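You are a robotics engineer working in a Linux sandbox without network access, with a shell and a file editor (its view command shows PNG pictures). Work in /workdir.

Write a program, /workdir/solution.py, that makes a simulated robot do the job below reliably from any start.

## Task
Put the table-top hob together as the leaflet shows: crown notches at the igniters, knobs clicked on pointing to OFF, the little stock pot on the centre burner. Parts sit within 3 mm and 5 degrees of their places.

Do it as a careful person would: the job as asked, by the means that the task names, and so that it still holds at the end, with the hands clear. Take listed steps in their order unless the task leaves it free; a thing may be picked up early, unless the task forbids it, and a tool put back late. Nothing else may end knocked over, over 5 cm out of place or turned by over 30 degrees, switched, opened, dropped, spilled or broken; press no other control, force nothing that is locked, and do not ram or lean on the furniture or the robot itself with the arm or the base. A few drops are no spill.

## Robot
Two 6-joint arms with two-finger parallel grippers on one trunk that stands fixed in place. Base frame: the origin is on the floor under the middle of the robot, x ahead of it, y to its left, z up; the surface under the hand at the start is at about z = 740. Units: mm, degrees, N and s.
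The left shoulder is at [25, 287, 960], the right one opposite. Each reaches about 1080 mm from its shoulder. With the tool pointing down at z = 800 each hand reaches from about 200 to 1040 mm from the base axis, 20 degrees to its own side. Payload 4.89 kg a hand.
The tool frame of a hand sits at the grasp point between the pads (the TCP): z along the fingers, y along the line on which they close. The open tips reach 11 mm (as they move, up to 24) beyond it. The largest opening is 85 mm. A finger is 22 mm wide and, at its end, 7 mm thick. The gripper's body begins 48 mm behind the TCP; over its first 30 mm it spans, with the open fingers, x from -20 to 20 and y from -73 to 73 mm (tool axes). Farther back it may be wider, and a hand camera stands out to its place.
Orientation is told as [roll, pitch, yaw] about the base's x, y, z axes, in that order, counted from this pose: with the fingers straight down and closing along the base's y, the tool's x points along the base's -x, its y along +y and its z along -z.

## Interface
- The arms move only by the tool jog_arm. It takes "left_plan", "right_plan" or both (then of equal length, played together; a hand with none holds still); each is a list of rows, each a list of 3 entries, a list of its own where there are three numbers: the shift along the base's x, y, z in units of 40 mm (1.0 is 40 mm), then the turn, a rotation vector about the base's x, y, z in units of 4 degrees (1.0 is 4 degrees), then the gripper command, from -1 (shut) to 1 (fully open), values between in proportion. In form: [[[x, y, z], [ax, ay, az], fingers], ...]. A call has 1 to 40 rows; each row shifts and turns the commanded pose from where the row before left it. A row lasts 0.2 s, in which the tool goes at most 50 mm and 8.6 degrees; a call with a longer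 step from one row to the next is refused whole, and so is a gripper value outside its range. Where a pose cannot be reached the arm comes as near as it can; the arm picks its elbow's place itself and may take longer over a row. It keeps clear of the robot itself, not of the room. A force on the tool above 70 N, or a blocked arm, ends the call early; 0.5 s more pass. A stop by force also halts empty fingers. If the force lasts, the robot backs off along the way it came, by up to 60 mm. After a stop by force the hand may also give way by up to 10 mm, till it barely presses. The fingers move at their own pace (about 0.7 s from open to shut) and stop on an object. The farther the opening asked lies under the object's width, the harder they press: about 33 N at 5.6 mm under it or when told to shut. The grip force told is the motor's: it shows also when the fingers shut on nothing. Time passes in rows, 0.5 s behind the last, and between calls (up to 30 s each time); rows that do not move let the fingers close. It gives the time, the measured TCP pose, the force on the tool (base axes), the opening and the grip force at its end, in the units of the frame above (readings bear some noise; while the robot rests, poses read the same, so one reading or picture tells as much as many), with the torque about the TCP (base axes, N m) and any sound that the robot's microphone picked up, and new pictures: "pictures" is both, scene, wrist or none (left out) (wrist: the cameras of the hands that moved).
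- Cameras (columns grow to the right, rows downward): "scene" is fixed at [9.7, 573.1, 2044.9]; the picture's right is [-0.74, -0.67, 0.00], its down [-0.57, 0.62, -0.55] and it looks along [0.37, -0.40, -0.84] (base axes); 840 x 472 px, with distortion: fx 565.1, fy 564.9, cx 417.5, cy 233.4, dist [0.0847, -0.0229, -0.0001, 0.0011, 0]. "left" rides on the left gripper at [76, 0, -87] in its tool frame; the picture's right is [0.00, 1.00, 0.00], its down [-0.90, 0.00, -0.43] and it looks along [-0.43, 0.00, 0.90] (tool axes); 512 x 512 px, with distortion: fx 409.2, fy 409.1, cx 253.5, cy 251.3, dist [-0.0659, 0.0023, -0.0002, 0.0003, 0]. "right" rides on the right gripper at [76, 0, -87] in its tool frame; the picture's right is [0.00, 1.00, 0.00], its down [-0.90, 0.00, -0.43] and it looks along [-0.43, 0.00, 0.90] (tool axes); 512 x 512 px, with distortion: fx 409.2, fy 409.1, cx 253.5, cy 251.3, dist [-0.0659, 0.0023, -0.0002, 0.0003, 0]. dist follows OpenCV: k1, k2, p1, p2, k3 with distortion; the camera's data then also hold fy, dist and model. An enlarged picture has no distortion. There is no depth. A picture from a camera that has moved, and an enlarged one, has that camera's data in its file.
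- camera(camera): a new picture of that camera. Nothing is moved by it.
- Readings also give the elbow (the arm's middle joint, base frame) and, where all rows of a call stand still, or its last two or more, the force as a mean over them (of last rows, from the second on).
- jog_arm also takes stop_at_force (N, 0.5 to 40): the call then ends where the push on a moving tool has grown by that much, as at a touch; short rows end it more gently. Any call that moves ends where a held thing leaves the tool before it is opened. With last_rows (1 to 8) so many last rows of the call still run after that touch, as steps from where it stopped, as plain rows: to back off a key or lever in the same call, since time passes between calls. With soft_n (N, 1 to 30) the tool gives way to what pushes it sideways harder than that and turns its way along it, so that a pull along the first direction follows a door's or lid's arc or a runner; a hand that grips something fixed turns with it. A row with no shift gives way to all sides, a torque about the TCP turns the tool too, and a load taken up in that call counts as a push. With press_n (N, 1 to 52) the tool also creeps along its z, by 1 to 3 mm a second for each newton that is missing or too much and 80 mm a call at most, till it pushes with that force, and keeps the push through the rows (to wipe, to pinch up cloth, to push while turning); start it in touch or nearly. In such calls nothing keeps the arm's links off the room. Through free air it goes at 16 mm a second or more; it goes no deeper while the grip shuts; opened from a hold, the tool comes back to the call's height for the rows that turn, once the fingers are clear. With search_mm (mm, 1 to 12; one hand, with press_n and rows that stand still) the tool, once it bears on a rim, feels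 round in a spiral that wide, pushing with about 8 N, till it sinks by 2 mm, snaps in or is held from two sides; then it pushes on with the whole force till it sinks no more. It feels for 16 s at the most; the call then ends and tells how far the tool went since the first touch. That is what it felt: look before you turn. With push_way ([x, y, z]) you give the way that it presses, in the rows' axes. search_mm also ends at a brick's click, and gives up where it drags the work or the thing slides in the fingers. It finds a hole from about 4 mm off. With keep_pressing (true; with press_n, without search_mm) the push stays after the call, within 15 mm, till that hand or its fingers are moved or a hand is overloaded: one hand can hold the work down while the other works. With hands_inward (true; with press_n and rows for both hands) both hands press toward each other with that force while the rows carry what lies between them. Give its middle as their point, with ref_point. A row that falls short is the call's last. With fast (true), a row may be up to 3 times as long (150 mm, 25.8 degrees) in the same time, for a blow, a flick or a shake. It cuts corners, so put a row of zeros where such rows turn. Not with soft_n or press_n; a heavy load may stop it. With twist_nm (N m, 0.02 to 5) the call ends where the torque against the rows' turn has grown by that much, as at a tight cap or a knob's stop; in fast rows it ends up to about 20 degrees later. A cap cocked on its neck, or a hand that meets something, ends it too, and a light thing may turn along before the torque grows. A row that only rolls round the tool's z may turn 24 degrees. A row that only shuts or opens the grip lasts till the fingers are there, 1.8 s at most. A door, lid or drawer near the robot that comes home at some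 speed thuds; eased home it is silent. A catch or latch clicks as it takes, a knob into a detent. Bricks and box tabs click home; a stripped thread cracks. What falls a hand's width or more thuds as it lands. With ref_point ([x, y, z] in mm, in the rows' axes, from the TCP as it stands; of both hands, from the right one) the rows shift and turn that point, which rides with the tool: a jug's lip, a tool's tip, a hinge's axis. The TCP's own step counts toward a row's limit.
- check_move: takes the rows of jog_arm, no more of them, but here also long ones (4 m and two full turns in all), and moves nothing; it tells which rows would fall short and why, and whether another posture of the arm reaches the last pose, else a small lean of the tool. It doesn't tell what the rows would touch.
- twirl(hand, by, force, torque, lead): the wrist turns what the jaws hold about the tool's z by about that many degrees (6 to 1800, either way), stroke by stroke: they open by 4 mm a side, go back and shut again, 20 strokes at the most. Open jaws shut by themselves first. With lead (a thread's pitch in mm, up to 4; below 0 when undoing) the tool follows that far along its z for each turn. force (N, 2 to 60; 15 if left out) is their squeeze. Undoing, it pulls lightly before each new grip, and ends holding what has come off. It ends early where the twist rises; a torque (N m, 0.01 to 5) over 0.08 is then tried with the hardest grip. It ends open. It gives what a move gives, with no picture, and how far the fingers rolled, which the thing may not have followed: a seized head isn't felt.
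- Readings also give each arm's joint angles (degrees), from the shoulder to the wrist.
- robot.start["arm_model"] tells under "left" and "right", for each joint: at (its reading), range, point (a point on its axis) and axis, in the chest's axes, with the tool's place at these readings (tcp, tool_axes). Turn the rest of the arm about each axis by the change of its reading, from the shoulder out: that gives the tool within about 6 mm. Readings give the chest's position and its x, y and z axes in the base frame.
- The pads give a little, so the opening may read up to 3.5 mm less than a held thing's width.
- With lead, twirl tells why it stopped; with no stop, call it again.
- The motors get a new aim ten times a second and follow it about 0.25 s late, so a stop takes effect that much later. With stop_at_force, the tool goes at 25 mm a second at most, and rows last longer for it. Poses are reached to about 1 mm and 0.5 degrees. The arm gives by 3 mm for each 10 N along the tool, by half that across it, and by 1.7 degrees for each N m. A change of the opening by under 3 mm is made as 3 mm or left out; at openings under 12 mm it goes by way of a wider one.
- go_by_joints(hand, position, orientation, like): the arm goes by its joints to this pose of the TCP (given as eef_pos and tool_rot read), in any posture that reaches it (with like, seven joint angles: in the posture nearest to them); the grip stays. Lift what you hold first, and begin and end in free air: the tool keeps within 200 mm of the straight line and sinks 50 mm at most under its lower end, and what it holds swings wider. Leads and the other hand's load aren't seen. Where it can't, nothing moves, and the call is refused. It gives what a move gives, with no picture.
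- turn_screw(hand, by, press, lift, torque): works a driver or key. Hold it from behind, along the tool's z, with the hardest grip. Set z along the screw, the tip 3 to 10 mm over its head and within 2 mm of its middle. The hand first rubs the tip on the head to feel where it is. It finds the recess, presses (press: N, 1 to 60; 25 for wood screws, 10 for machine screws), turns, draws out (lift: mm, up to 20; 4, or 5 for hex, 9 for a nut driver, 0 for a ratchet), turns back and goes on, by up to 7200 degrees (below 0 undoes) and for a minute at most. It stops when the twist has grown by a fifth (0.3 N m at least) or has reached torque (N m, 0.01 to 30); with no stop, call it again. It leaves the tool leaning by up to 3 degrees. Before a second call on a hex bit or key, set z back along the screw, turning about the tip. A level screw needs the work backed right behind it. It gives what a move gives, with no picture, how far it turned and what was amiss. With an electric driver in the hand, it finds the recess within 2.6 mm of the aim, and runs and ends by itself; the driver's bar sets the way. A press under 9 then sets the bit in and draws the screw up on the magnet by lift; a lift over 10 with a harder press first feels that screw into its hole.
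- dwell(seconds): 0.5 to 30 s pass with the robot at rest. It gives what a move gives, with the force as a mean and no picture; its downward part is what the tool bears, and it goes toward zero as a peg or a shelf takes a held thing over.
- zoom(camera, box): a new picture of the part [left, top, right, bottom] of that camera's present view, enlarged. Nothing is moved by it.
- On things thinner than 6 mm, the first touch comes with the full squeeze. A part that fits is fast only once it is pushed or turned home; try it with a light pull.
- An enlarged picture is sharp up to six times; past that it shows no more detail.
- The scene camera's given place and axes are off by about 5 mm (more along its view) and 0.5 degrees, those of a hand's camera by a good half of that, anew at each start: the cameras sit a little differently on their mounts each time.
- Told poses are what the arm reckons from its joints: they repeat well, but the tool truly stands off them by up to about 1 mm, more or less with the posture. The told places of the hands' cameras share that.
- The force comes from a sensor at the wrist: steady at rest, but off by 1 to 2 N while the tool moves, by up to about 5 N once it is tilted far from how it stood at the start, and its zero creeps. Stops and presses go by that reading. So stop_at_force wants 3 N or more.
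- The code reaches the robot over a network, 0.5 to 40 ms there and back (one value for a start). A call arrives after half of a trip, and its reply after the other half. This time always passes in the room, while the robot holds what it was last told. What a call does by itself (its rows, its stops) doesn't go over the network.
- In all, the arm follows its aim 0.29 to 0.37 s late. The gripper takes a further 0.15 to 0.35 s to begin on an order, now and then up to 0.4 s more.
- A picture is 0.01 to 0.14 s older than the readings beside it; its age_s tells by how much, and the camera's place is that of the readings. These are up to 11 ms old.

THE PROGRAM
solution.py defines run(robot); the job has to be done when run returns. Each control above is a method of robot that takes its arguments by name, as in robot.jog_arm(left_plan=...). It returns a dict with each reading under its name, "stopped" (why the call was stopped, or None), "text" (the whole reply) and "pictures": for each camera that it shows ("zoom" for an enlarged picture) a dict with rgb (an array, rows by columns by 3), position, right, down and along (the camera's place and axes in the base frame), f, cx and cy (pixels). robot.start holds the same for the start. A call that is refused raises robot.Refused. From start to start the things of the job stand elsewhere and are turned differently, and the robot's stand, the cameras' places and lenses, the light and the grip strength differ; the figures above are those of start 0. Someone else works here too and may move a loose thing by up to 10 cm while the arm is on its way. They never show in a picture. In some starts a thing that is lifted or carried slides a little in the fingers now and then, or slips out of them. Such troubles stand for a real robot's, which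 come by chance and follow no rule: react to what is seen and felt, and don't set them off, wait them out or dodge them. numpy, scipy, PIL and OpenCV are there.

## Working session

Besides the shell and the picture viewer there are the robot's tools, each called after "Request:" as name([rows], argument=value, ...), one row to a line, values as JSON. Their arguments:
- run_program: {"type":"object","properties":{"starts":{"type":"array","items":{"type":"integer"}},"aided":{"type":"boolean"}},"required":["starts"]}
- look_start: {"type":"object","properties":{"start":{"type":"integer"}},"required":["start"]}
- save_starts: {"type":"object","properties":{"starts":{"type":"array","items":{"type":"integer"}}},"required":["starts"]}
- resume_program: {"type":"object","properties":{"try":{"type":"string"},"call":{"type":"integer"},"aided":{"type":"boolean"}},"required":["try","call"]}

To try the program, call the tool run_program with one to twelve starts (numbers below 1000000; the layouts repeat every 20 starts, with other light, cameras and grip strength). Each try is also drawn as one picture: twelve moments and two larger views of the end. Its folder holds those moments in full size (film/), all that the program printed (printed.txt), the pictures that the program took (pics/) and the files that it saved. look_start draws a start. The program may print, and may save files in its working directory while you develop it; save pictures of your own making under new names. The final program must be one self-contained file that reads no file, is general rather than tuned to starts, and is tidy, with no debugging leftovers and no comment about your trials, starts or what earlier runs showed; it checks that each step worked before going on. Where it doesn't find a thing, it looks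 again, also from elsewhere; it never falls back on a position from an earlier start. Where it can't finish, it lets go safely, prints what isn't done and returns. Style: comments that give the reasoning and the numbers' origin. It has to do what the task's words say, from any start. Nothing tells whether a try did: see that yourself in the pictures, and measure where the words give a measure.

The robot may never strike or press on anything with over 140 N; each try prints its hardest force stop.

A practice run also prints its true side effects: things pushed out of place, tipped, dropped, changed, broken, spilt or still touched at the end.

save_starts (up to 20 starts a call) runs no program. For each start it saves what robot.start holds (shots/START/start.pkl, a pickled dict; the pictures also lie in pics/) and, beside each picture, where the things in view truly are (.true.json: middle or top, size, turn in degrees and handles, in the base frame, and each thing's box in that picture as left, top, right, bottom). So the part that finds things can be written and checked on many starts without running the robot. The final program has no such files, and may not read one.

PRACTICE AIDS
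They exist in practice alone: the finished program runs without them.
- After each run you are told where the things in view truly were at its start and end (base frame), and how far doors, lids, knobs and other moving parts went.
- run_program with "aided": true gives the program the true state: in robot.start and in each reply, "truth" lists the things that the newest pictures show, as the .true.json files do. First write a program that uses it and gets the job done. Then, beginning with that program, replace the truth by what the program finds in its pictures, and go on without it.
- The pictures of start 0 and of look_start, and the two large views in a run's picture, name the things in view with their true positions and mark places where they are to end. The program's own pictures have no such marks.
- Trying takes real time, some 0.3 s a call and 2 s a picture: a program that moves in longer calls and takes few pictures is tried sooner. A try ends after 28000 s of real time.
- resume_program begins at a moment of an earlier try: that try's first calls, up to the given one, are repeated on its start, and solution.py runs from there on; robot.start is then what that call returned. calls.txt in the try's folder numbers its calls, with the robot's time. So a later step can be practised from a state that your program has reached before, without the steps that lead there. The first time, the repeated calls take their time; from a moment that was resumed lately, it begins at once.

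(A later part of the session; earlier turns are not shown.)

Request:
run_program(starts=[60,62,63,65,66,67,69,70,72,73,74,75])

```text
start 60: the program ran to its end; ended at 1510 s after 723 calls; force stops 0; side effects: none; picture: runs/027_start60/film.png
truly, at the start (base frame, mm): table-top hob middle [555.0, 20.0, 781.0], turned -90.0 degrees; small burner crown middle [668.0, -424.0, 758.0], turned 157.0 degrees; small burner cover middle [695.0, -313.0, 755.0], turned -90.0 degrees; medium burner crown middle [610.0, -313.0, 758.0], turned 140.0 degrees; medium burner cover middle [507.0, -533.0, 746.0], turned -50.0 degrees; big burner crown middle [479.0, 398.0, 758.0], turned 68.0 degrees; ring burner cover middle [615.0, 394.0, 755.0], turned -92.0 degrees; inner burner crown middle [710.0, 436.0, 758.0], turned -92.0 degrees; inner burner cover middle [865.0, 373.0, 746.0], turned -109.0 degrees; side grate middle [825.0, 217.0, 771.0], turned -90.0 degrees; ringed centre grate middle [825.0, -155.0, 771.0], turned -90.0 degrees; side grate middle [825.0, 42.0, 771.0], turned -90.0 degrees; knob bezel middle [523.0, -291.0, 753.0], turned -90.0 degrees; knob bezel middle [630.0, -535.0, 744.0], turned 173.0 degrees; knob bezel middle [398.0, -289.0, 750.0], turned -7.0 degrees; little stock pot middle [880.0, -408.0, 803.0], turned -93.0 degrees
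truly, at the end (base frame, mm): table-top hob middle [555.0, 20.0, 781.0], turned -90.0 degrees; small burner crown middle [588.0, 187.0, 816.0], turned -90.0 degrees; small burner cover middle [588.0, 187.0, 826.0], turned -60.0 degrees; medium burner crown middle [588.0, -147.0, 816.0], turned -90.0 degrees; medium burner cover middle [588.0, -146.0, 826.0], turned -35.0 degrees; big burner crown middle [589.0, 20.0, 816.0], turned -90.0 degrees; ring burner cover middle [589.0, 20.0, 826.0], turned -91.0 degrees; side grate middle [589.0, -148.0, 825.0], turned -90.0 degrees; ringed centre grate middle [587.0, 20.0, 825.0], turned -90.0 degrees; side grate middle [588.0, 187.0, 825.0], turned -90.0 degrees; knob bezel middle [443.0, 20.0, 807.0], turned -75.0 degrees; knob bezel middle [443.0, 187.0, 807.0], turned -150.0 degrees; knob bezel middle [443.0, -147.0, 807.0], turned -5.0 degrees; little stock pot middle [587.0, 20.0, 911.0], turned -90.0 degrees; brass control knob middle [443.0, 20.0, 827.0], turned -91.0 degrees; brass control knob middle [443.0, 187.0, 827.0], turned -89.0 degrees
small crown: injected: the held thing left the tool
inner cover: injected: the held thing left the tool
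small cover: injected: the held thing left the tool
left bezel: injected: the held thing left the tool
left bezel: injected: the held thing left the tool
left knob: injected: the held thing left the tool
pot: injected: the held thing left the tool
The hob is put together.
t 1510 cpu 289

start 62: the program ran to its end; ended at 1583 s after 747 calls; force stops 0; side effects: none; picture: runs/027_start62/film.png
truly, at the start (base frame, mm): table-top hob middle [605.0, 20.0, 781.0], turned -90.0 degrees; small burner crown middle [645.0, -413.0, 758.0], turned -103.0 degrees; small burner cover middle [745.0, -313.0, 755.0], turned -90.0 degrees; medium burner crown middle [660.0, -313.0, 758.0], turned 140.0 degrees; medium burner cover middle [745.0, -407.0, 755.0], turned -90.0 degrees; big burner crown middle [502.0, 364.0, 758.0], turned 38.0 degrees; ring burner cover middle [663.0, 390.0, 755.0], turned -90.0 degrees; inner burner crown middle [757.0, 435.0, 758.0], turned -90.0 degrees; inner burner cover middle [757.0, 350.0, 755.0], turned -90.0 degrees; side grate middle [875.0, 217.0, 771.0], turned -90.0 degrees; ringed centre grate middle [875.0, -155.0, 771.0], turned -90.0 degrees; side grate middle [875.0, 42.0, 771.0], turned -90.0 degrees; knob bezel middle [710.0, -530.0, 744.0], turned -89.0 degrees; knob bezel middle [646.0, -514.0, 744.0], turned 177.0 degrees; knob bezel middle [570.0, -543.0, 744.0], turned 27.0 degrees; little stock pot middle [906.0, -397.0, 803.0], turned -100.0 degrees
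truly, at the end (base frame, mm): table-top hob middle [605.0, 20.0, 781.0], turned -90.0 degrees; medium burner crown middle [638.0, -147.0, 816.0], turned -90.0 degrees; medium burner cover middle [638.0, -147.0, 826.0], turned -75.0 degrees; big burner crown middle [638.0, 21.0, 816.0], turned -91.0 degrees; ring burner cover middle [638.0, 21.0, 826.0], turned -91.0 degrees; inner burner crown middle [638.0, 20.0, 821.0], turned -105.0 degrees; inner burner cover middle [638.0, 20.0, 831.0], turned -105.0 degrees; side grate middle [638.0, -148.0, 825.0], turned -90.0 degrees; ringed centre grate middle [637.0, 21.0, 825.0], turned -90.0 degrees; side grate middle [637.0, 187.0, 825.0], turned -90.0 degrees; knob bezel middle [493.0, -147.0, 807.0], turned -87.0 degrees; knob bezel middle [493.0, 188.0, 807.0], turned -166.0 degrees; knob bezel middle [493.0, 21.0, 807.0], turned 30.0 degrees; little stock pot middle [639.0, 21.0, 911.0], turned -90.0 degrees; brass control knob middle [493.0, -147.0, 827.0], turned -90.0 degrees; brass control knob middle [493.0, 187.0, 827.0], turned -90.0 degrees
big crown: stopped in row 6 (left hand): the held thing left the tool; the commanded pose is now the measured one
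big crown: stopped in row 6 (left hand): the held thing left the tool; the commanded pose is now the measured one
medium crown: stopped in row 21 (right hand): the held thing left the tool; the commanded pose is now the measured one
small cover: injected: the held thing left the tool
small cover: injected: the held thing left the tool
middle bezel: stopped in row 8 (right hand): the held thing left the tool; the commanded pose is now the measured one
right bezel: injected: the held thing left the tool
The hob is put together.
t 1583 cpu 229

start 63: the program ran to its end; ended at 1479 s after 702 calls; force stops 0; side effects: none; picture: runs/027_start63/film.png
truly, at the start (base frame, mm): table-top hob middle [655.0, 120.0, 781.0], turned -90.0 degrees; small burner crown middle [710.0, -307.0, 758.0], turned -20.0 degrees; small burner cover middle [795.0, -213.0, 755.0], turned -90.0 degrees; medium burner crown middle [710.0, -213.0, 758.0], turned 140.0 degrees; medium burner cover middle [786.0, -420.0, 746.0], turned 177.0 degrees; big burner crown middle [528.0, 492.0, 758.0], turned -103.0 degrees; ring burner cover middle [713.0, 490.0, 755.0], turned -90.0 degrees; inner burner crown middle [807.0, 535.0, 758.0], turned -90.0 degrees; inner burner cover middle [908.0, 528.0, 746.0], turned 133.0 degrees; side grate middle [925.0, 317.0, 771.0], turned -90.0 degrees; ringed centre grate middle [925.0, -55.0, 771.0], turned -90.0 degrees; side grate middle [925.0, 142.0, 771.0], turned -90.0 degrees; knob bezel middle [552.0, -342.0, 753.0], turned -84.0 degrees; knob bezel middle [807.0, -282.0, 753.0], turned -107.0 degrees; knob bezel middle [587.0, -438.0, 744.0], turned -94.0 degrees; little stock pot middle [959.0, -308.0, 803.0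], turned -76.0 degrees
truly, at the end (base frame, mm): table-top hob middle [655.0, 120.0, 781.0], turned -90.0 degrees; small burner crown middle [689.0, 287.0, 816.0], turned -90.0 degrees; small burner cover middle [689.0, 287.0, 826.0], turned -75.0 degrees; medium burner crown middle [688.0, -47.0, 816.0], turned -90.0 degrees; medium burner cover middle [688.0, -47.0, 826.0], turned -169.0 degrees; ring burner cover middle [687.0, 120.0, 826.0], turned -106.0 degrees; inner burner cover middle [688.0, 121.0, 831.0], turned 128.0 degrees; side grate middle [688.0, -47.0, 825.0], turned -90.0 degrees; ringed centre grate middle [688.0, 121.0, 825.0], turned -89.0 degrees; side grate middle [687.0, 287.0, 825.0], turned -90.0 degrees; knob bezel middle [544.0, -47.0, 807.0], turned -84.0 degrees; knob bezel middle [543.0, 120.0, 807.0], turned -92.0 degrees; little stock pot middle [687.0, 120.0, 911.0], turned -91.0 degrees; brass control knob middle [543.0, 120.0, 827.0], turned -90.0 degrees; brass control knob middle [543.0, -47.0, 827.0], turned -90.0 degrees
big crown: injected: the held thing left the tool
inner crown: injected: the held thing left the tool
inner crown: it isn't where it was
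inner cover: injected: the held thing left the tool
The hob is put together.
t 1479 cpu 196

start 65: the program ran to its end; ended at 1480 s after 726 calls; force stops 0; side effects: none; picture: runs/027_start65/film.png
truly, at the start (base frame, mm): table-top hob middle [555.0, 70.0, 781.0], turned -90.0 degrees; small burner crown middle [610.0, -357.0, 758.0], turned -20.0 degrees; small burner cover middle [657.0, -457.0, 746.0], turned -2.0 degrees; medium burner crown middle [610.0, -263.0, 758.0], turned 140.0 degrees; medium burner cover middle [559.0, -491.0, 746.0], turned 20.0 degrees; big burner crown middle [470.0, 464.0, 758.0], turned 166.0 degrees; ring burner cover middle [613.0, 440.0, 755.0], turned -90.0 degrees; inner burner crown middle [707.0, 485.0, 758.0], turned -90.0 degrees; inner burner cover middle [707.0, 400.0, 755.0], turned -90.0 degrees; side grate middle [825.0, 267.0, 771.0], turned -90.0 degrees; ringed centre grate middle [825.0, -105.0, 771.0], turned -90.0 degrees; side grate middle [825.0, 92.0, 771.0], turned -90.0 degrees; knob bezel middle [523.0, -241.0, 753.0], turned -90.0 degrees; knob bezel middle [523.0, -310.0, 753.0], turned -90.0 degrees; knob bezel middle [523.0, -379.0, 753.0], turned -90.0 degrees; little stock pot middle [842.0, -348.0, 803.0], turned -93.0 degrees
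truly, at the end (base frame, mm): table-top hob middle [555.0, 70.0, 781.0], turned -90.0 degrees; small burner crown middle [588.0, 238.0, 816.0], turned -90.0 degrees; small burner cover middle [588.0, 238.0, 826.0], turned -7.0 degrees; medium burner crown middle [588.0, -97.0, 816.0], turned -90.0 degrees; medium burner cover middle [587.0, -97.0, 826.0], turned 35.0 degrees; big burner crown middle [589.0, 69.0, 816.0], turned -90.0 degrees; ring burner cover middle [589.0, 69.0, 826.0], turned -90.0 degrees; inner burner cover middle [588.0, 70.0, 831.0], turned -105.0 degrees; side grate middle [587.0, -96.0, 825.0], turned -90.0 degrees; ringed centre grate middle [589.0, 70.0, 825.0], turned -90.0 degrees; side grate middle [588.0, 237.0, 825.0], turned -90.0 degrees; knob bezel middle [443.0, 237.0, 807.0], turned -90.0 degrees; knob bezel middle [443.0, -97.0, 807.0], turned -90.0 degrees; knob bezel middle [443.0, 70.0, 807.0], turned -119.0 degrees; little stock pot middle [588.0, 71.0, 911.0], turned -90.0 degrees; brass control knob middle [443.0, 237.0, 827.0], turned -90.0 degrees
big crown: injected: the held thing left the tool
medium crown: injected: the held thing left the tool
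small crown: stopped in row 27 (right hand): the held thing left the tool; the commanded pose is now the measured one
small cover: stopped in row 7 (right hand): the held thing left the tool; the commanded pose is now the measured one
middle grate: stopped in row 3 (right hand): the held thing left the tool; the commanded pose is now the measured one
middle grate: stopped in row 8 (right hand): the held thing left the tool; the commanded pose is now the measured one
right grate: stopped in row 7 (left hand): the held thing left the tool; the commanded pose is now the measured one
left bezel: stopped in row 6 (right hand): the held thing left the tool; the commanded pose is now the measured one
left bezel: injected: the held thing left the tool
middle bezel: stopped in row 6 (left hand): the held thing left the tool; the commanded pose is now the measured one
The hob is put together.
t 1480 cpu 267

start 66: the program ran to its end; ended at 3288 s after 1147 calls; force stops 0; side effects: none; picture: runs/027_start66/film.png
truly, at the start (base frame, mm): table-top hob middle [705.0, 120.0, 781.0], turned -90.0 degrees; small burner crown middle [760.0, -307.0, 758.0], turned -20.0 degrees; small burner cover middle [845.0, -213.0, 755.0], turned -90.0 degrees; medium burner crown middle [760.0, -213.0, 758.0], turned 140.0 degrees; medium burner cover middle [845.0, -307.0, 755.0], turned -90.0 degrees; big burner crown middle [627.0, 490.0, 758.0], turned 70.0 degrees; ring burner cover middle [763.0, 490.0, 755.0], turned -90.0 degrees; inner burner crown middle [857.0, 535.0, 758.0], turned -90.0 degrees; inner burner cover middle [857.0, 450.0, 755.0], turned -90.0 degrees; side grate middle [975.0, 317.0, 771.0], turned -90.0 degrees; ringed centre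 grate middle [975.0, -55.0, 771.0], turned -90.0 degrees; side grate middle [975.0, 142.0, 771.0], turned -90.0 degrees; knob bezel middle [657.0, -424.0, 744.0], turned -33.0 degrees; knob bezel middle [672.0, -208.0, 753.0], turned -15.0 degrees; knob bezel middle [673.0, -329.0, 753.0], turned -90.0 degrees; little stock pot middle [1005.0, -293.0, 803.0], turned -90.0 degrees
truly, at the end (base frame, mm): table-top hob middle [705.0, 120.0, 781.0], turned -90.0 degrees; small burner crown middle [738.0, 288.0, 816.0], turned -90.0 degrees; small burner cover middle [738.0, 288.0, 826.0], turned -118.0 degrees; big burner crown middle [739.0, 120.0, 816.0], turned -90.0 degrees; ring burner cover middle [739.0, 119.0, 826.0], turned -105.0 degrees; inner burner crown middle [738.0, 120.0, 821.0], turned -105.0 degrees; inner burner cover middle [739.0, 120.0, 831.0], turned -90.0 degrees; side grate middle [737.0, -47.0, 825.0], turned -90.0 degrees; ringed centre grate middle [738.0, 120.0, 825.0], turned -91.0 degrees; side grate middle [738.0, 287.0, 825.0], turned -90.0 degrees; knob bezel middle [593.0, -47.0, 807.0], turned -15.0 degrees; knob bezel middle [593.0, 120.0, 807.0], turned -75.0 degrees; little stock pot middle [738.0, 120.0, 911.0], turned -90.0 degrees; brass control knob middle [593.0, 120.0, 827.0], turned -90.0 degrees; brass control knob middle [593.0, -47.0, 827.0], turned -90.0 degrees
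small cover: injected: the held thing left the tool
small cover: injected: the held thing left the tool
middle grate: it can't be made out in the fingers
middle grate: it hangs by its edge
middle grate: stopped in row 4 (right hand): the held thing left the tool; the commanded pose is now the measured one
middle grate: stopped in row 4 (right hand): the held thing left the tool; the commanded pose is now the measured one
middle grate: it hangs by its edge
middle grate: it can't be made out in the fingers
middle grate: stopped in row 4 (right hand): the held thing left the tool; the commanded pose is now the measured one
middle grate: injected: the held thing left the tool
left bezel: the grip isn't of the right width
middle bezel: injected: the held thing left the tool
left knob: injected: the held thing left the tool
The hob is put together.
t 3288 cpu 1403

start 67: the program ran to its end; ended at 1706 s after 807 calls; force stops 0; side effects: none; picture: runs/027_start67/film.png
truly, at the start (base frame, mm): table-top hob middle [605.0, -30.0, 781.0], turned -90.0 degrees; small burner crown middle [658.0, -480.0, 758.0], turned -44.0 degrees; small burner cover middle [745.0, -363.0, 755.0], turned -90.0 degrees; medium burner crown middle [660.0, -363.0, 758.0], turned 140.0 degrees; medium burner cover middle [751.0, -488.0, 755.0], turned -54.0 degrees; big burner crown middle [482.0, 360.0, 758.0], turned -165.0 degrees; ring burner cover middle [663.0, 340.0, 755.0], turned -90.0 degrees; inner burner crown middle [757.0, 385.0, 758.0], turned -90.0 degrees; inner burner cover middle [955.0, 333.0, 746.0], turned -135.0 degrees; side grate middle [875.0, 167.0, 771.0], turned -90.0 degrees; ringed centre grate middle [875.0, -205.0, 771.0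], turned -90.0 degrees; side grate middle [875.0, -8.0, 771.0], turned -90.0 degrees; knob bezel middle [573.0, -341.0, 753.0], turned -90.0 degrees; knob bezel middle [599.0, -582.0, 744.0], turned -10.0 degrees; knob bezel middle [511.0, -583.0, 744.0], turned -10.0 degrees; little stock pot middle [925.0, -453.0, 803.0], turned -90.0 degrees
truly, at the end (base frame, mm): table-top hob middle [605.0, -30.0, 781.0], turned -90.0 degrees; small burner crown middle [638.0, 138.0, 816.0], turned -90.0 degrees; small burner cover middle [638.0, 138.0, 826.0], turned -73.0 degrees; medium burner crown middle [638.0, -197.0, 816.0], turned -90.0 degrees; medium burner cover middle [638.0, -197.0, 826.0], turned -40.0 degrees; big burner crown middle [639.0, -30.0, 816.0], turned -90.0 degrees; ring burner cover middle [639.0, -31.0, 826.0], turned -90.0 degrees; side grate middle [638.0, -197.0, 825.0], turned -90.0 degrees; ringed centre grate middle [638.0, -30.0, 825.0], turned -90.0 degrees; side grate middle [638.0, 137.0, 825.0], turned -90.0 degrees; knob bezel middle [493.0, -197.0, 807.0], turned -135.0 degrees; knob bezel middle [494.0, 137.0, 807.0], turned 20.0 degrees; knob bezel middle [493.0, -30.0, 807.0], turned 6.0 degrees; little stock pot middle [639.0, -30.0, 911.0], turned -90.0 degrees; brass control knob middle [493.0, -197.0, 827.0], turned -90.0 degrees; brass control knob middle [493.0, 137.0, 827.0], turned -90.0 degrees
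inner crown: injected: the held thing left the tool
inner crown: injected: the held thing left the tool
inner cover: injected: the held thing left the tool
inner cover: injected: the held thing left the tool
inner cover: stopped in row 4 (left hand): the held thing left the tool; the commanded pose is now the measured one
small cover: injected: the held thing left the tool
small cover: injected: the held thing left the tool
right bezel: injected: the held thing left the tool
left knob: injected: the held thing left the tool
pot: injected: the held thing left the tool
The hob is put together.
t 1706 cpu 322

start 69: the program ran to its end; ended at 1125 s after 566 calls; force stops 0; side effects: none; picture: runs/027_start69/film.png
truly, at the start (base frame, mm): table-top hob middle [605.0, 20.0, 781.0], turned -90.0 degrees; small burner crown middle [734.0, -412.0, 758.0], turned 6.0 degrees; small burner cover middle [758.0, -301.0, 755.0], turned 103.0 degrees; medium burner crown middle [660.0, -313.0, 758.0], turned 140.0 degrees; medium burner cover middle [500.0, -543.0, 746.0], turned 171.0 degrees; big burner crown middle [527.0, 390.0, 758.0], turned 70.0 degrees; ring burner cover middle [663.0, 390.0, 755.0], turned -90.0 degrees; inner burner crown middle [757.0, 435.0, 758.0], turned -90.0 degrees; inner burner cover middle [757.0, 350.0, 755.0], turned -90.0 degrees; side grate middle [875.0, 217.0, 771.0], turned -90.0 degrees; ringed centre grate middle [875.0, -155.0, 771.0], turned -90.0 degrees; side grate middle [875.0, 42.0, 771.0], turned -90.0 degrees; knob bezel middle [573.0, -291.0, 753.0], turned -90.0 degrees; knob bezel middle [600.0, -504.0, 744.0], turned -93.0 degrees; knob bezel middle [693.0, -539.0, 744.0], turned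 -22.0 degrees; little stock pot middle [904.0, -387.0, 803.0], turned -91.0 degrees
truly, at the end (base frame, mm): table-top hob middle [605.0, 20.0, 781.0], turned -90.0 degrees; small burner cover middle [638.0, 187.0, 826.0], turned 103.0 degrees; medium burner crown middle [638.0, -146.0, 816.0], turned -90.0 degrees; medium burner cover middle [639.0, -146.0, 826.0], turned -174.0 degrees; big burner crown middle [639.0, 20.0, 816.0], turned -90.0 degrees; ring burner cover middle [638.0, 20.0, 826.0], turned -90.0 degrees; inner burner crown middle [638.0, 20.0, 821.0], turned -105.0 degrees; inner burner cover middle [638.0, 19.0, 831.0], turned -90.0 degrees; side grate middle [639.0, -147.0, 825.0], turned -90.0 degrees; ringed centre grate middle [637.0, 21.0, 825.0], turned -90.0 degrees; side grate middle [638.0, 186.0, 825.0], turned -90.0 degrees; knob bezel middle [493.0, -147.0, 807.0], turned -90.0 degrees; knob bezel middle [493.0, 21.0, 807.0], turned -75.0 degrees; knob bezel middle [493.0, 188.0, 807.0], turned -22.0 degrees; little stock pot middle [638.0, 20.0, 911.0], turned -90.0 degrees; brass control knob middle [493.0, 187.0, 827.0], turned -90.0 degrees
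The hob is put together.
t 1125 cpu 137

start 70: the program ran to its end; ended at 1348 s after 667 calls; force stops 0; side effects: none; picture: runs/027_start70/film.png
truly, at the start (base frame, mm): table-top hob middle [555.0, 70.0, 781.0], turned -90.0 degrees; small burner crown middle [610.0, -357.0, 758.0], turned -20.0 degrees; small burner cover middle [698.0, -286.0, 755.0], turned 71.0 degrees; medium burner crown middle [610.0, -263.0, 758.0], turned 140.0 degrees; medium burner cover middle [596.0, -488.0, 746.0], turned -23.0 degrees; big burner crown middle [446.0, 432.0, 758.0], turned 10.0 degrees; ring burner cover middle [613.0, 440.0, 755.0], turned -90.0 degrees; inner burner crown middle [707.0, 485.0, 758.0], turned -90.0 degrees; inner burner cover middle [873.0, 453.0, 746.0], turned 127.0 degrees; side grate middle [825.0, 267.0, 771.0], turned -90.0 degrees; ringed centre grate middle [840.0, -107.0, 771.0], turned 0.0 degrees; side grate middle [825.0, 92.0, 771.0], turned -90.0 degrees; knob bezel middle [523.0, -241.0, 753.0], turned -90.0 degrees; knob bezel middle [486.0, -480.0, 744.0], turned 13.0 degrees; knob bezel middle [523.0, -379.0, 753.0], turned -90.0 degrees; little stock pot middle [856.0, -365.0, 803.0], turned -81.0 degrees
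truly, at the end (base frame, mm): table-top hob middle [555.0, 70.0, 781.0], turned -90.0 degrees; small burner crown middle [588.0, 237.0, 816.0], turned -90.0 degrees; small burner cover middle [589.0, 237.0, 826.0], turned 101.0 degrees; medium burner crown middle [587.0, -98.0, 816.0], turned -90.0 degrees; medium burner cover middle [587.0, -98.0, 826.0], turned -6.0 degrees; ring burner cover middle [588.0, 70.0, 826.0], turned -89.0 degrees; inner burner cover middle [588.0, 69.0, 831.0], turned 127.0 degrees; side grate middle [588.0, -96.0, 825.0], turned -90.0 degrees; ringed centre grate middle [587.0, 70.0, 825.0], turned 89.0 degrees; side grate middle [587.0, 237.0, 825.0], turned -90.0 degrees; knob bezel middle [443.0, -97.0, 807.0], turned -74.0 degrees; knob bezel middle [443.0, 237.0, 807.0], turned 28.0 degrees; knob bezel middle [443.0, 70.0, 807.0], turned -60.0 degrees; little stock pot middle [588.0, 70.0, 911.0], turned -90.0 degrees; brass control knob middle [443.0, 237.0, 827.0], turned -90.0 degrees; brass control knob middle [443.0, -97.0, 827.0], turned -90.0 degrees
big crown: injected: the held thing left the tool
big crown: injected: the held thing left the tool
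medium cover: injected: the held thing left the tool
medium cover: injected: the held thing left the tool
right bezel: the grip isn't of the right width
right bezel: injected: the held thing left the tool
middle knob: injected: the held thing left the tool
The hob is put together.
t 1348 cpu 213

start 72: the program ran to its end; ended at 1976 s after 753 calls; force stops 0; side effects: none; picture: runs/027_start72/film.png
truly, at the start (base frame, mm): table-top hob middle [655.0, 170.0, 781.0], turned -90.0 degrees; small burner crown middle [710.0, -257.0, 758.0], turned -20.0 degrees; small burner cover middle [644.0, -366.0, 746.0], turned -125.0 degrees; medium burner crown middle [710.0, -163.0, 758.0], turned 140.0 degrees; medium burner cover middle [795.0, -257.0, 755.0], turned -90.0 degrees; big burner crown middle [577.0, 540.0, 758.0], turned 70.0 degrees; ring burner cover middle [713.0, 540.0, 755.0], turned -90.0 degrees; inner burner crown middle [807.0, 585.0, 758.0], turned -90.0 degrees; inner burner cover middle [807.0, 500.0, 755.0], turned -90.0 degrees; side grate middle [960.0, 528.0, 767.0], turned 12.0 degrees; ringed centre grate middle [925.0, -5.0, 771.0], turned -90.0 degrees; side grate middle [925.0, 192.0, 771.0], turned -90.0 degrees; knob bezel middle [530.0, -395.0, 744.0], turned 52.0 degrees; knob bezel middle [633.0, -243.0, 753.0], turned -176.0 degrees; knob bezel middle [784.0, -325.0, 749.0], turned 7.0 degrees; little stock pot middle [967.0, -257.0, 803.0], turned -97.0 degrees
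truly, at the end (base frame, mm): table-top hob middle [655.0, 170.0, 781.0], turned -90.0 degrees; small burner crown middle [688.0, 337.0, 816.0], turned -90.0 degrees; small burner cover middle [688.0, 337.0, 826.0], turned -96.0 degrees; medium burner crown middle [688.0, 3.0, 816.0], turned -90.0 degrees; medium burner cover middle [688.0, 3.0, 826.0], turned -90.0 degrees; big burner crown middle [688.0, 169.0, 816.0], turned -91.0 degrees; ring burner cover middle [688.0, 169.0, 826.0], turned -120.0 degrees; inner burner crown middle [688.0, 171.0, 821.0], turned -150.0 degrees; inner burner cover middle [688.0, 170.0, 831.0], turned -105.0 degrees; side grate middle [688.0, 337.0, 825.0], turned 90.0 degrees; ringed centre grate middle [688.0, 170.0, 825.0], turned -90.0 degrees; side grate middle [687.0, 4.0, 825.0], turned 90.0 degrees; knob bezel middle [543.0, 170.0, 807.0], turned 67.0 degrees; knob bezel middle [543.0, 337.0, 807.0], turned -161.0 degrees; knob bezel middle [543.0, 3.0, 807.0], turned -53.0 degrees; little stock pot middle [863.0, -177.0, 810.0], turned -104.0 degrees
big crown: injected: the held thing left the tool
inner crown: the grip isn't of the right width
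inner crown: injected: the held thing left the tool
pot: injected: the held thing left the tool
pot: it isn't where it was
pot: it isn't where it was
pot: stopped in row 9 (right hand): the force on the tool changed by as much as was asked; the commanded pose now lies on the row's line, as far along as the tool got
pot: stopped in row 8 (right hand): the force on the tool changed by as much as was asked; the commanded pose now lies on the row's line, as far along as the tool got
pot: it isn't where it was
pot: it isn't where it was
pot: stopped in row 8 (right hand): the force on the tool changed by as much as was asked; the commanded pose now lies on the row's line, as far along as the tool got
pot: stopped in row 9 (right hand): the force on the tool changed by as much as was asked; the commanded pose now lies on the row's line, as far along as the tool got
pot: it isn't where it was
Not done: pot
t 1976 cpu 721

start 73: the program ran to its end; ended at 3897 s after 1262 calls; force stops 0; side effects: none; picture: runs/027_start73/film.png
truly, at the start (base frame, mm): table-top hob middle [505.0, -30.0, 781.0], turned -90.0 degrees; small burner crown middle [627.0, -582.0, 749.0], turned -14.0 degrees; small burner cover middle [484.0, -580.0, 746.0], turned -45.0 degrees; medium burner crown middle [560.0, -363.0, 758.0], turned 140.0 degrees; medium burner cover middle [645.0, -457.0, 755.0], turned -90.0 degrees; big burner crown middle [412.0, 370.0, 758.0], turned -119.0 degrees; ring burner cover middle [563.0, 340.0, 755.0], turned -90.0 degrees; inner burner crown middle [657.0, 385.0, 758.0], turned -90.0 degrees; inner burner cover middle [777.0, 335.0, 746.0], turned 172.0 degrees; side grate middle [775.0, 167.0, 771.0], turned -90.0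 degrees; ringed centre grate middle [775.0, -205.0, 771.0], turned -90.0 degrees; side grate middle [775.0, -8.0, 771.0], turned -90.0 degrees; knob bezel middle [473.0, -341.0, 753.0], turned -90.0 degrees; knob bezel middle [473.0, -410.0, 753.0], turned -90.0 degrees; knob bezel middle [396.0, -580.0, 744.0], turned -54.0 degrees; little stock pot middle [791.0, -466.0, 803.0], turned -88.0 degrees
truly, at the end (base frame, mm): table-top hob middle [505.0, -30.0, 781.0], turned -90.0 degrees; medium burner crown middle [538.0, -197.0, 816.0], turned -90.0 degrees; medium burner cover middle [539.0, -197.0, 826.0], turned -91.0 degrees; big burner crown middle [539.0, -30.0, 816.0], turned -90.0 degrees; ring burner cover middle [539.0, -31.0, 826.0], turned -90.0 degrees; inner burner cover middle [539.0, -30.0, 831.0], turned 142.0 degrees; side grate middle [539.0, 137.0, 825.0], turned -90.0 degrees; ringed centre grate middle [537.0, -31.0, 825.0], turned -90.0 degrees; side grate middle [539.0, -197.0, 825.0], turned -90.0 degrees; knob bezel middle [393.0, -30.0, 807.0], turned -76.0 degrees; knob bezel middle [393.0, -197.0, 807.0], turned -58.0 degrees; little stock pot middle [791.0, -466.0, 803.0], turned -88.0 degrees; brass control knob middle [393.0, -30.0, 827.0], turned -89.0 degrees; brass control knob middle [393.0, -294.0, 758.0], turned 0.0 degrees
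left grate: injected: the held thing left the tool
middle bezel: injected: the held thing left the tool
middle bezel: injected: the held thing left the tool
middle bezel: injected: the held thing left the tool
right bezel: injected: the held thing left the tool
middle knob: injected: the held thing left the tool
middle knob: injected: the held thing left the tool
middle knob: the fingers met something
middle knob: the fingers met something
middle knob: the fingers met something
middle knob: the fingers met something
right knob: there is no way to grip it
right knob: the grip isn't of the right width
right knob: there is no way to grip it
right knob: there is no way to grip it
right knob: there is no way to grip it
right knob: there is no way to grip it
right knob: the grip isn't of the right width
right knob: the grip isn't of the right width
right knob: there is no way to grip it
right knob: the grip isn't of the right width
Not done: right knob, pot
t 3897 cpu 1934

start 74: the program ran to its end; ended at 1311 s after 638 calls; force stops 0; side effects: none; picture: runs/027_start74/film.png
truly, at the start (base frame, mm): table-top hob middle [555.0, 120.0, 781.0], turned -90.0 degrees; small burner crown middle [683.0, -411.0, 749.0], turned -87.0 degrees; small burner cover middle [695.0, -213.0, 755.0], turned -90.0 degrees; medium burner crown middle [610.0, -213.0, 758.0], turned 140.0 degrees; medium burner cover middle [695.0, -307.0, 755.0], turned -90.0 degrees; big burner crown middle [434.0, 473.0, 758.0], turned 163.0 degrees; ring burner cover middle [613.0, 490.0, 755.0], turned -90.0 degrees; inner burner crown middle [707.0, 535.0, 758.0], turned -90.0 degrees; inner burner cover middle [707.0, 450.0, 755.0], turned -90.0 degrees; side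 grate middle [825.0, 317.0, 771.0], turned -90.0 degrees; ringed centre grate middle [840.0, -59.0, 771.0], turned -86.0 degrees; side grate middle [825.0, 142.0, 771.0], turned -90.0 degrees; knob bezel middle [469.0, -433.0, 744.0], turned -44.0 degrees; knob bezel middle [593.0, -437.0, 744.0], turned -77.0 degrees; knob bezel middle [589.0, -348.0, 753.0], turned -149.0 degrees; little stock pot middle [844.0, -295.0, 803.0], turned -93.0 degrees
truly, at the end (base frame, mm): table-top hob middle [555.0, 120.0, 781.0], turned -90.0 degrees; small burner cover middle [588.0, 287.0, 826.0], turned -90.0 degrees; medium burner crown middle [588.0, -47.0, 816.0], turned -90.0 degrees; big burner crown middle [588.0, 120.0, 816.0], turned -90.0 degrees; inner burner cover middle [588.0, 121.0, 831.0], turned -105.0 degrees; side grate middle [589.0, -47.0, 825.0], turned -90.0 degrees; ringed centre grate middle [589.0, 120.0, 825.0], turned -90.0 degrees; side grate middle [587.0, 287.0, 825.0], turned -90.0 degrees; knob bezel middle [443.0, 121.0, 807.0], turned -30.0 degrees; knob bezel middle [443.0, 287.0, 807.0], turned -79.0 degrees; little stock pot middle [588.0, 120.0, 911.0], turned -90.0 degrees; brass control knob middle [443.0, 120.0, 827.0], turned -90.0 degrees; brass control knob middle [443.0, 287.0, 827.0], turned -89.0 degrees
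small crown: injected: the held thing left the tool
small crown: the grip isn't of the right width
right grate: injected: the held thing left the tool
left bezel: injected: the held thing left the tool
The hob is put together.
t 1311 cpu 182

start 75: the program ran to its end; ended at 2136 s after 1170 calls; force stops 0; side effects: none; picture: runs/027_start75/film.png
truly, at the start (base frame, mm): table-top hob middle [655.0, 70.0, 781.0], turned -90.0 degrees; small burner crown middle [710.0, -357.0, 758.0], turned -20.0 degrees; small burner cover middle [587.0, -330.0, 755.0], turned -137.0 degrees; medium burner crown middle [710.0, -263.0, 758.0], turned 140.0 degrees; medium burner cover middle [795.0, -357.0, 755.0], turned -90.0 degrees; big burner crown middle [552.0, 450.0, 758.0], turned -144.0 degrees; ring burner cover middle [713.0, 440.0, 755.0], turned -90.0 degrees; inner burner crown middle [807.0, 485.0, 758.0], turned -90.0 degrees; inner burner cover middle [913.0, 436.0, 746.0], turned 6.0 degrees; side grate middle [925.0, 267.0, 771.0], turned -90.0 degrees; ringed centre grate middle [925.0, -105.0, 771.0], turned -90.0 degrees; side grate middle [925.0, 92.0, 771.0], turned -90.0 degrees; knob bezel middle [830.0, -479.0, 744.0], turned 156.0 degrees; knob bezel middle [536.0, -461.0, 744.0], turned 27.0 degrees; knob bezel middle [758.0, -486.0, 744.0], turned 90.0 degrees; little stock pot middle [957.0, -346.0, 803.0], turned -88.0 degrees
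truly, at the end (base frame, mm): table-top hob middle [655.0, 70.0, 781.0], turned -90.0 degrees; small burner crown middle [688.0, 238.0, 816.0], turned -90.0 degrees; small burner cover middle [688.0, 238.0, 826.0], turned -107.0 degrees; medium burner crown middle [688.0, -97.0, 816.0], turned -90.0 degrees; medium burner cover middle [688.0, -96.0, 826.0], turned -90.0 degrees; big burner crown middle [689.0, 71.0, 816.0], turned -90.0 degrees; ring burner cover middle [689.0, 71.0, 826.0], turned -105.0 degrees; inner burner crown middle [688.0, 71.0, 821.0], turned -90.0 degrees; inner burner cover middle [688.0, 71.0, 831.0], turned 21.0 degrees; side grate middle [688.0, -96.0, 825.0], turned -90.0 degrees; ringed centre grate middle [689.0, 70.0, 825.0], turned -90.0 degrees; side grate middle [687.0, 236.0, 825.0], turned -90.0 degrees; knob bezel middle [543.0, 71.0, 807.0], turned 150.0 degrees; knob bezel middle [543.0, 237.0, 807.0], turned 43.0 degrees; knob bezel middle [606.0, -281.0, 771.0], turned 78.0 degrees; little stock pot middle [957.0, -346.0, 803.0], turned -88.0 degrees
inner cover: injected: the held thing left the tool
medium cover: injected: the held thing left the tool
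left bezel: injected: the held thing left the tool
left bezel: injected: the held thing left the tool
right bezel: it isn't where it was
right bezel: it isn't where it was
right bezel: it isn't where it was
right bezel: it is nowhere to be seen
Not done: right bezel, left knob, middle knob, right knob, pot
t 2136 cpu 506
```

```bash
cd /workdir && cp -r src bak/src027 && wc -l src/*.py && ls runs | tail -5 && ls runs/027 | head -30 && cat dev/sum.sh dev/before.sh dev/mk.sh dev/mkr.sh dev/drops.py dev/hooks.py
```

```text
  196 src/a_geom.py
  288 src/b_parts.py
  177 src/c_vision.py
  183 src/d_arm.py
  116 src/e_find.py
  344 src/f_bench.py
  411 src/g_work.py
 1715 total
027_start70
027_start72
027_start73
027_start74
027_start75
#!/bin/sh
# summary of runs: dev/sum.sh 013
for d in /workdir/runs/$1_*; do echo "== $d: $(grep -c RESULT $d/log.txt) results; $(tail -n 1 $d/printed.txt)"; grep -E "PRINT|Error|Traceback|heard|-> relay" $d/log.txt | grep -v "heard: snap'" | sed -E 's/jog.*(heard[^]]*)\].*/\1/' | cut -c1-170; done
#!/bin/sh
# dev/before.sh run pattern nth lines_before lines_after
f=/workdir/runs/$1/log.txt; n=$(grep -n -E "PRINT.*$2" $f | sed -n "${3:-1}p" | cut -d: -f1)
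a=$((n-${4:-6})); sed -n "$a,$((n+${5:-0}))p" $f | /workdir/dev/lg.sh
cd /workdir && cat src/*.py dev/hooks.py $@ > solution.py && python -c "import ast;ast.parse(open('solution.py').read())" && date
#!/bin/sh
# dev/mkr.sh state.pkl [extra]
cd /workdir; cat src/*.py dev/hooks.py dev/resume.py $2 > solution.py; echo "_STATE = '$(base64 -w0 $1)'" >> solution.py

# ======== development: lets go of the load at random moments of a carry
import random
_R = random.Random()
_jog2 = Arm.jog
_RATE = 0.0045
def _dj(self, rows, **o):
    who = [f.name for f in traceback.extract_stack()]
    if self.load is not None and self.order == 0 and "put" in who and "sink" not in who and "let_go" not in who and holding(self):
        k = next((i for i in range(len(rows)) if _R.random() < _RATE), None)
        if k is not None:
            wide = self.opening + 9
            plan = [[[float(v) / 40 for v in s], [float(v) / 4 for v in t], -1.0 if i < k - 1 else float(2 * wide / FULL - 1)]
                    for i, (s, t) in enumerate((list(rows) + [STILL] * 3)[:k + 2])][:40]
            r = self.take_in(self.robot.jog_arm(**{self.side + "_plan": plan}, pictures="none")); _T["calls"] += 1
            _log("INJECTED", self.load.kind.name, _h(self.at @ self.held))
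            r = _jog2(self, [STILL] * 2)
            r["stopped"] = "injected: the held thing left the tool"
            return r
    return _jog2(self, rows, **o)
Arm.jog = _dj


# ======== development hooks (not part of the solution)
import sys, time, pickle, traceback, os
np.set_printoptions(precision=2, suppress=True, linewidth=200)
_LOG = open("log.txt", "w", buffering=1)
_T = {"t": 0.0, "n": 0, "calls": 0, "bench": None}
def _log(*a): print(f"[{_T['calls']} {_T['t']:.0f}s]", *a, file=_LOG)
def _p(w): return f"{w[:3,3].round(2)} y{yaw_of(w):.1f} t{tilt_of(w):.1f}"
def _h(w): return _p(inverse(_T["bench"].hob) @ w) if _T["bench"].hob is not None else _p(w)
_print = print
def print(*a, **k):
    _print(*a, **k)
    if "file" not in k: _log("PRINT", *a)
_binit = Bench.__init__
def _bi(self, robot): _binit(self, robot); _T["bench"] = self
Bench.__init__ = _bi
_jog = Arm.jog
def _j(self, rows, **o):
    r = _jog(self, rows, **o); _T["t"] = r["t"]; _T["calls"] += 1
    extra = [l[:200] for l in r["text"].split("\n") if l and not l.startswith(("left_", "right_", "chest", "t:")) and "joints allow" not in l]
    if o or extra or not np.any([np.abs(np.r_[x]).max() for x in rows]):
        _log("  jog", self.side, len(rows), o, _h(self.at), "F", r[self.side + "_contact_force"], "w", self.opening, extra)
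    return r
Arm.jog = _j
_pic = Arm.picture
def _pc(self, point, radius):
    v = _pic(self, point, radius); _T["calls"] += 1; v.n = _T["calls"]
    os.makedirs("v", exist_ok=True)
    cv2.imwrite(f"v/{v.n}.png", np.round(v.rgb / self.gains)[..., ::-1].astype(np.uint8))
    pickle.dump(dict(gains=self.gains, f=v.f, centre=v.centre, told=v.told, mount=self.mount, at=self.at, opening=self.opening, hob=self.hob, side=self.side, held=self.held, load=self.load and self.load.kind.name), open(f"v/{v.n}.pkl", "wb"))
    return v
Arm.picture = _pc
_fit = fit
def fit(shape, where, views, loose, *a, **k):
    w, s = _fit(shape, where, views, loose, *a, **k)
    who = sys._getframe(1).f_code.co_name
    if who not in ("refine", "locate", "<listcomp>"):
        d = inverse(where) @ w
        _log("  fit", who, [v.n for v in views], _h(w), "d", d[:3, 3].round(2), turn_between(np.eye(4), d).round(1), f"s{s:.2f}")
    return w, s
_refine = refine
def refine(kind, rough, views, slack, leans):
    w, s = _refine(kind, rough, views, slack, leans)
    _log("  refine", kind.name, [v.n for v in views], _h(rough), "->", _h(w), f"s{s:.2f} e{evidence(kind, views, w, s):.0f}")
    return w, s
_cal = Bench.calibrate
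def _c(self, arm):
    _cal(self, arm); _log("CAL", arm.side, arm.hob[:3, 3].round(2), turn_between(np.eye(4), arm.hob).round(2), arm.mount[:3, 3].round(2), arm.gains)
Bench.calibrate = _c
_sur = Bench.survey
def _s(self, kinds, centre, *a):
    _log("SURVEY", apply(inverse(self.hob), centre).round(), a, [k.name for k in kinds][:3])
    try: return _sur(self, kinds, centre, *a)
    except Hitch as h: _log("  survey hitch", h); raise
Bench.survey = _s
_acc = Bench.accept
def _a(self, found, least):
    n = list(self.things); _acc(self, found, least)
    for t in self.things:
        if t not in n: _log("  FOUND", t.kind.name, _h(t.at), f"s{t.support:.2f}")
Bench.accept = _a
_cand = candidates
def candidates(kind, view, places, step, count, lost):
    out = _cand(kind, view, places, step, count, lost)
    for w in out: _log("  cand", kind.name, _h(w), f"c{scan(kind.shape, view, [w], np.zeros((1, 3)), step)[0, 0] * colour_share(kind, view, w)[0]:.2f}")
    return out
_cp = choose_plan
def choose_plan(bench, things, seat):
    t = time.process_time(); p = _cp(bench, things, seat)
    if p is None: _log("NOPLAN", seat.name, [_h(x.at) for x in things], f"cpu {time.process_time()-t:.1f}"); return p
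    _log("PLAN", seat.name, "->", p.seat.name, p.arm.side, _h(p.thing.at), "grip", _p(p.grip), "turn", p.turn, f"merit {p.merit:.1f} cpu {time.process_time()-t:.1f}")
    return p
_ct = choose_tipping
def choose_tipping(bench, thing):
    t = time.process_time(); p = _ct(bench, thing)
    if p is None: _log("NOTIP", thing.kind.name, _h(thing.at), f"cpu {time.process_time()-t:.1f}"); return p
    _log("TIP", thing.kind.name, p.arm.side, _h(thing.at), "hand", _h(thing.at @ p.grip), "->", _p(p.seat.at), "hand", _p(p.seat.at @ p.grip), f"merit {p.merit:.1f} cpu {time.process_time()-t:.1f}")
    return p
_lal = look_at_load
def look_at_load(arm):
    old = arm.held; _lal(arm); d = arm.held @ inverse(old)
    _log("  held", _p(arm.held), "moved", (arm.held - old)[:3, 3].round(2), turn_between(old, arm.held).round(1))
_sink = sink
def sink(arm, seat, hand, *a):
    _log("  goal", _h(hand), "now off", (arm.at - hand)[:3, 3].round(2), turn_between(hand, arm.at).round(1))
    try: _sink(arm, seat, hand, *a)
    finally: _log("  SUNK", seat.name, "off", (arm.at - hand)[:3, 3].round(2), turn_between(hand, arm.at).round(1))
_fault = fault
def fault(thing, seat):
    f = _fault(thing, seat)
    if apart(thing.at, thing.hob @ seat.at) < 30: _log("RESULT", seat.name, _p(inverse(thing.hob @ seat.at) @ thing.at), f"s{thing.support:.2f}", f)
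    return f
_route = Bench.route
def _rt(self, arm, target):
    w = _route(self, arm, target); _log("  route", [(inverse(self.hob) @ c @ arm.held)[:3, 3].round() for c in w]); return w
Bench.route = _rt
_run = run
def run(robot):
    try: _run(robot)
    except Exception:
        _log(traceback.format_exc()); raise
    finally: _print(f"t {_T['t']:.0f} cpu {time.process_time():.0f}")
_slab = Shape.slab
def _sl(self, corners, top): self.corners = corners; return _slab(self, corners, top)
Shape.slab = _sl
def _dump(bench):
    st = bench.arms[0].robot.start
    start = {"arm_model": st["arm_model"], "chest position": st["chest position"],
             "pictures": {s: {k: st["pictures"][s][k] for k in ("f", "cx", "cy")} for s in ("left", "right")}}
    os.makedirs("state", exist_ok=True)
    pickle.dump(dict(start=start, arms=[(a.mount, a.hob, a.order) for a in bench.arms], hob=bench.hob, gains=[a.gains for a in bench.arms],
                     things=[(t.kind.name, t.at, t.support, t.doubted) for t in bench.things],
                     seats=[bench.things.index(s.thing) if s.thing else None for s in bench.seats],
                     trays=[t.corners for t in bench.trays], busy=bench.busy and bench.busy.side, mishaps=[(a.side, m) for a, m in bench.mishaps]),
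                open(f"state/{_T['calls']}.pkl", "wb"))
_bring = bring
def bring(bench, seat): _dump(bench); return _bring(bench, seat)
_search = Bench.search
def _se(self, kinds):
    if any(self.lacking(k) > 0 for k in kinds): _dump(self)
    return _search(self, kinds)
Bench.search = _sels: cannot access 'runs/027': No such file or directory
```

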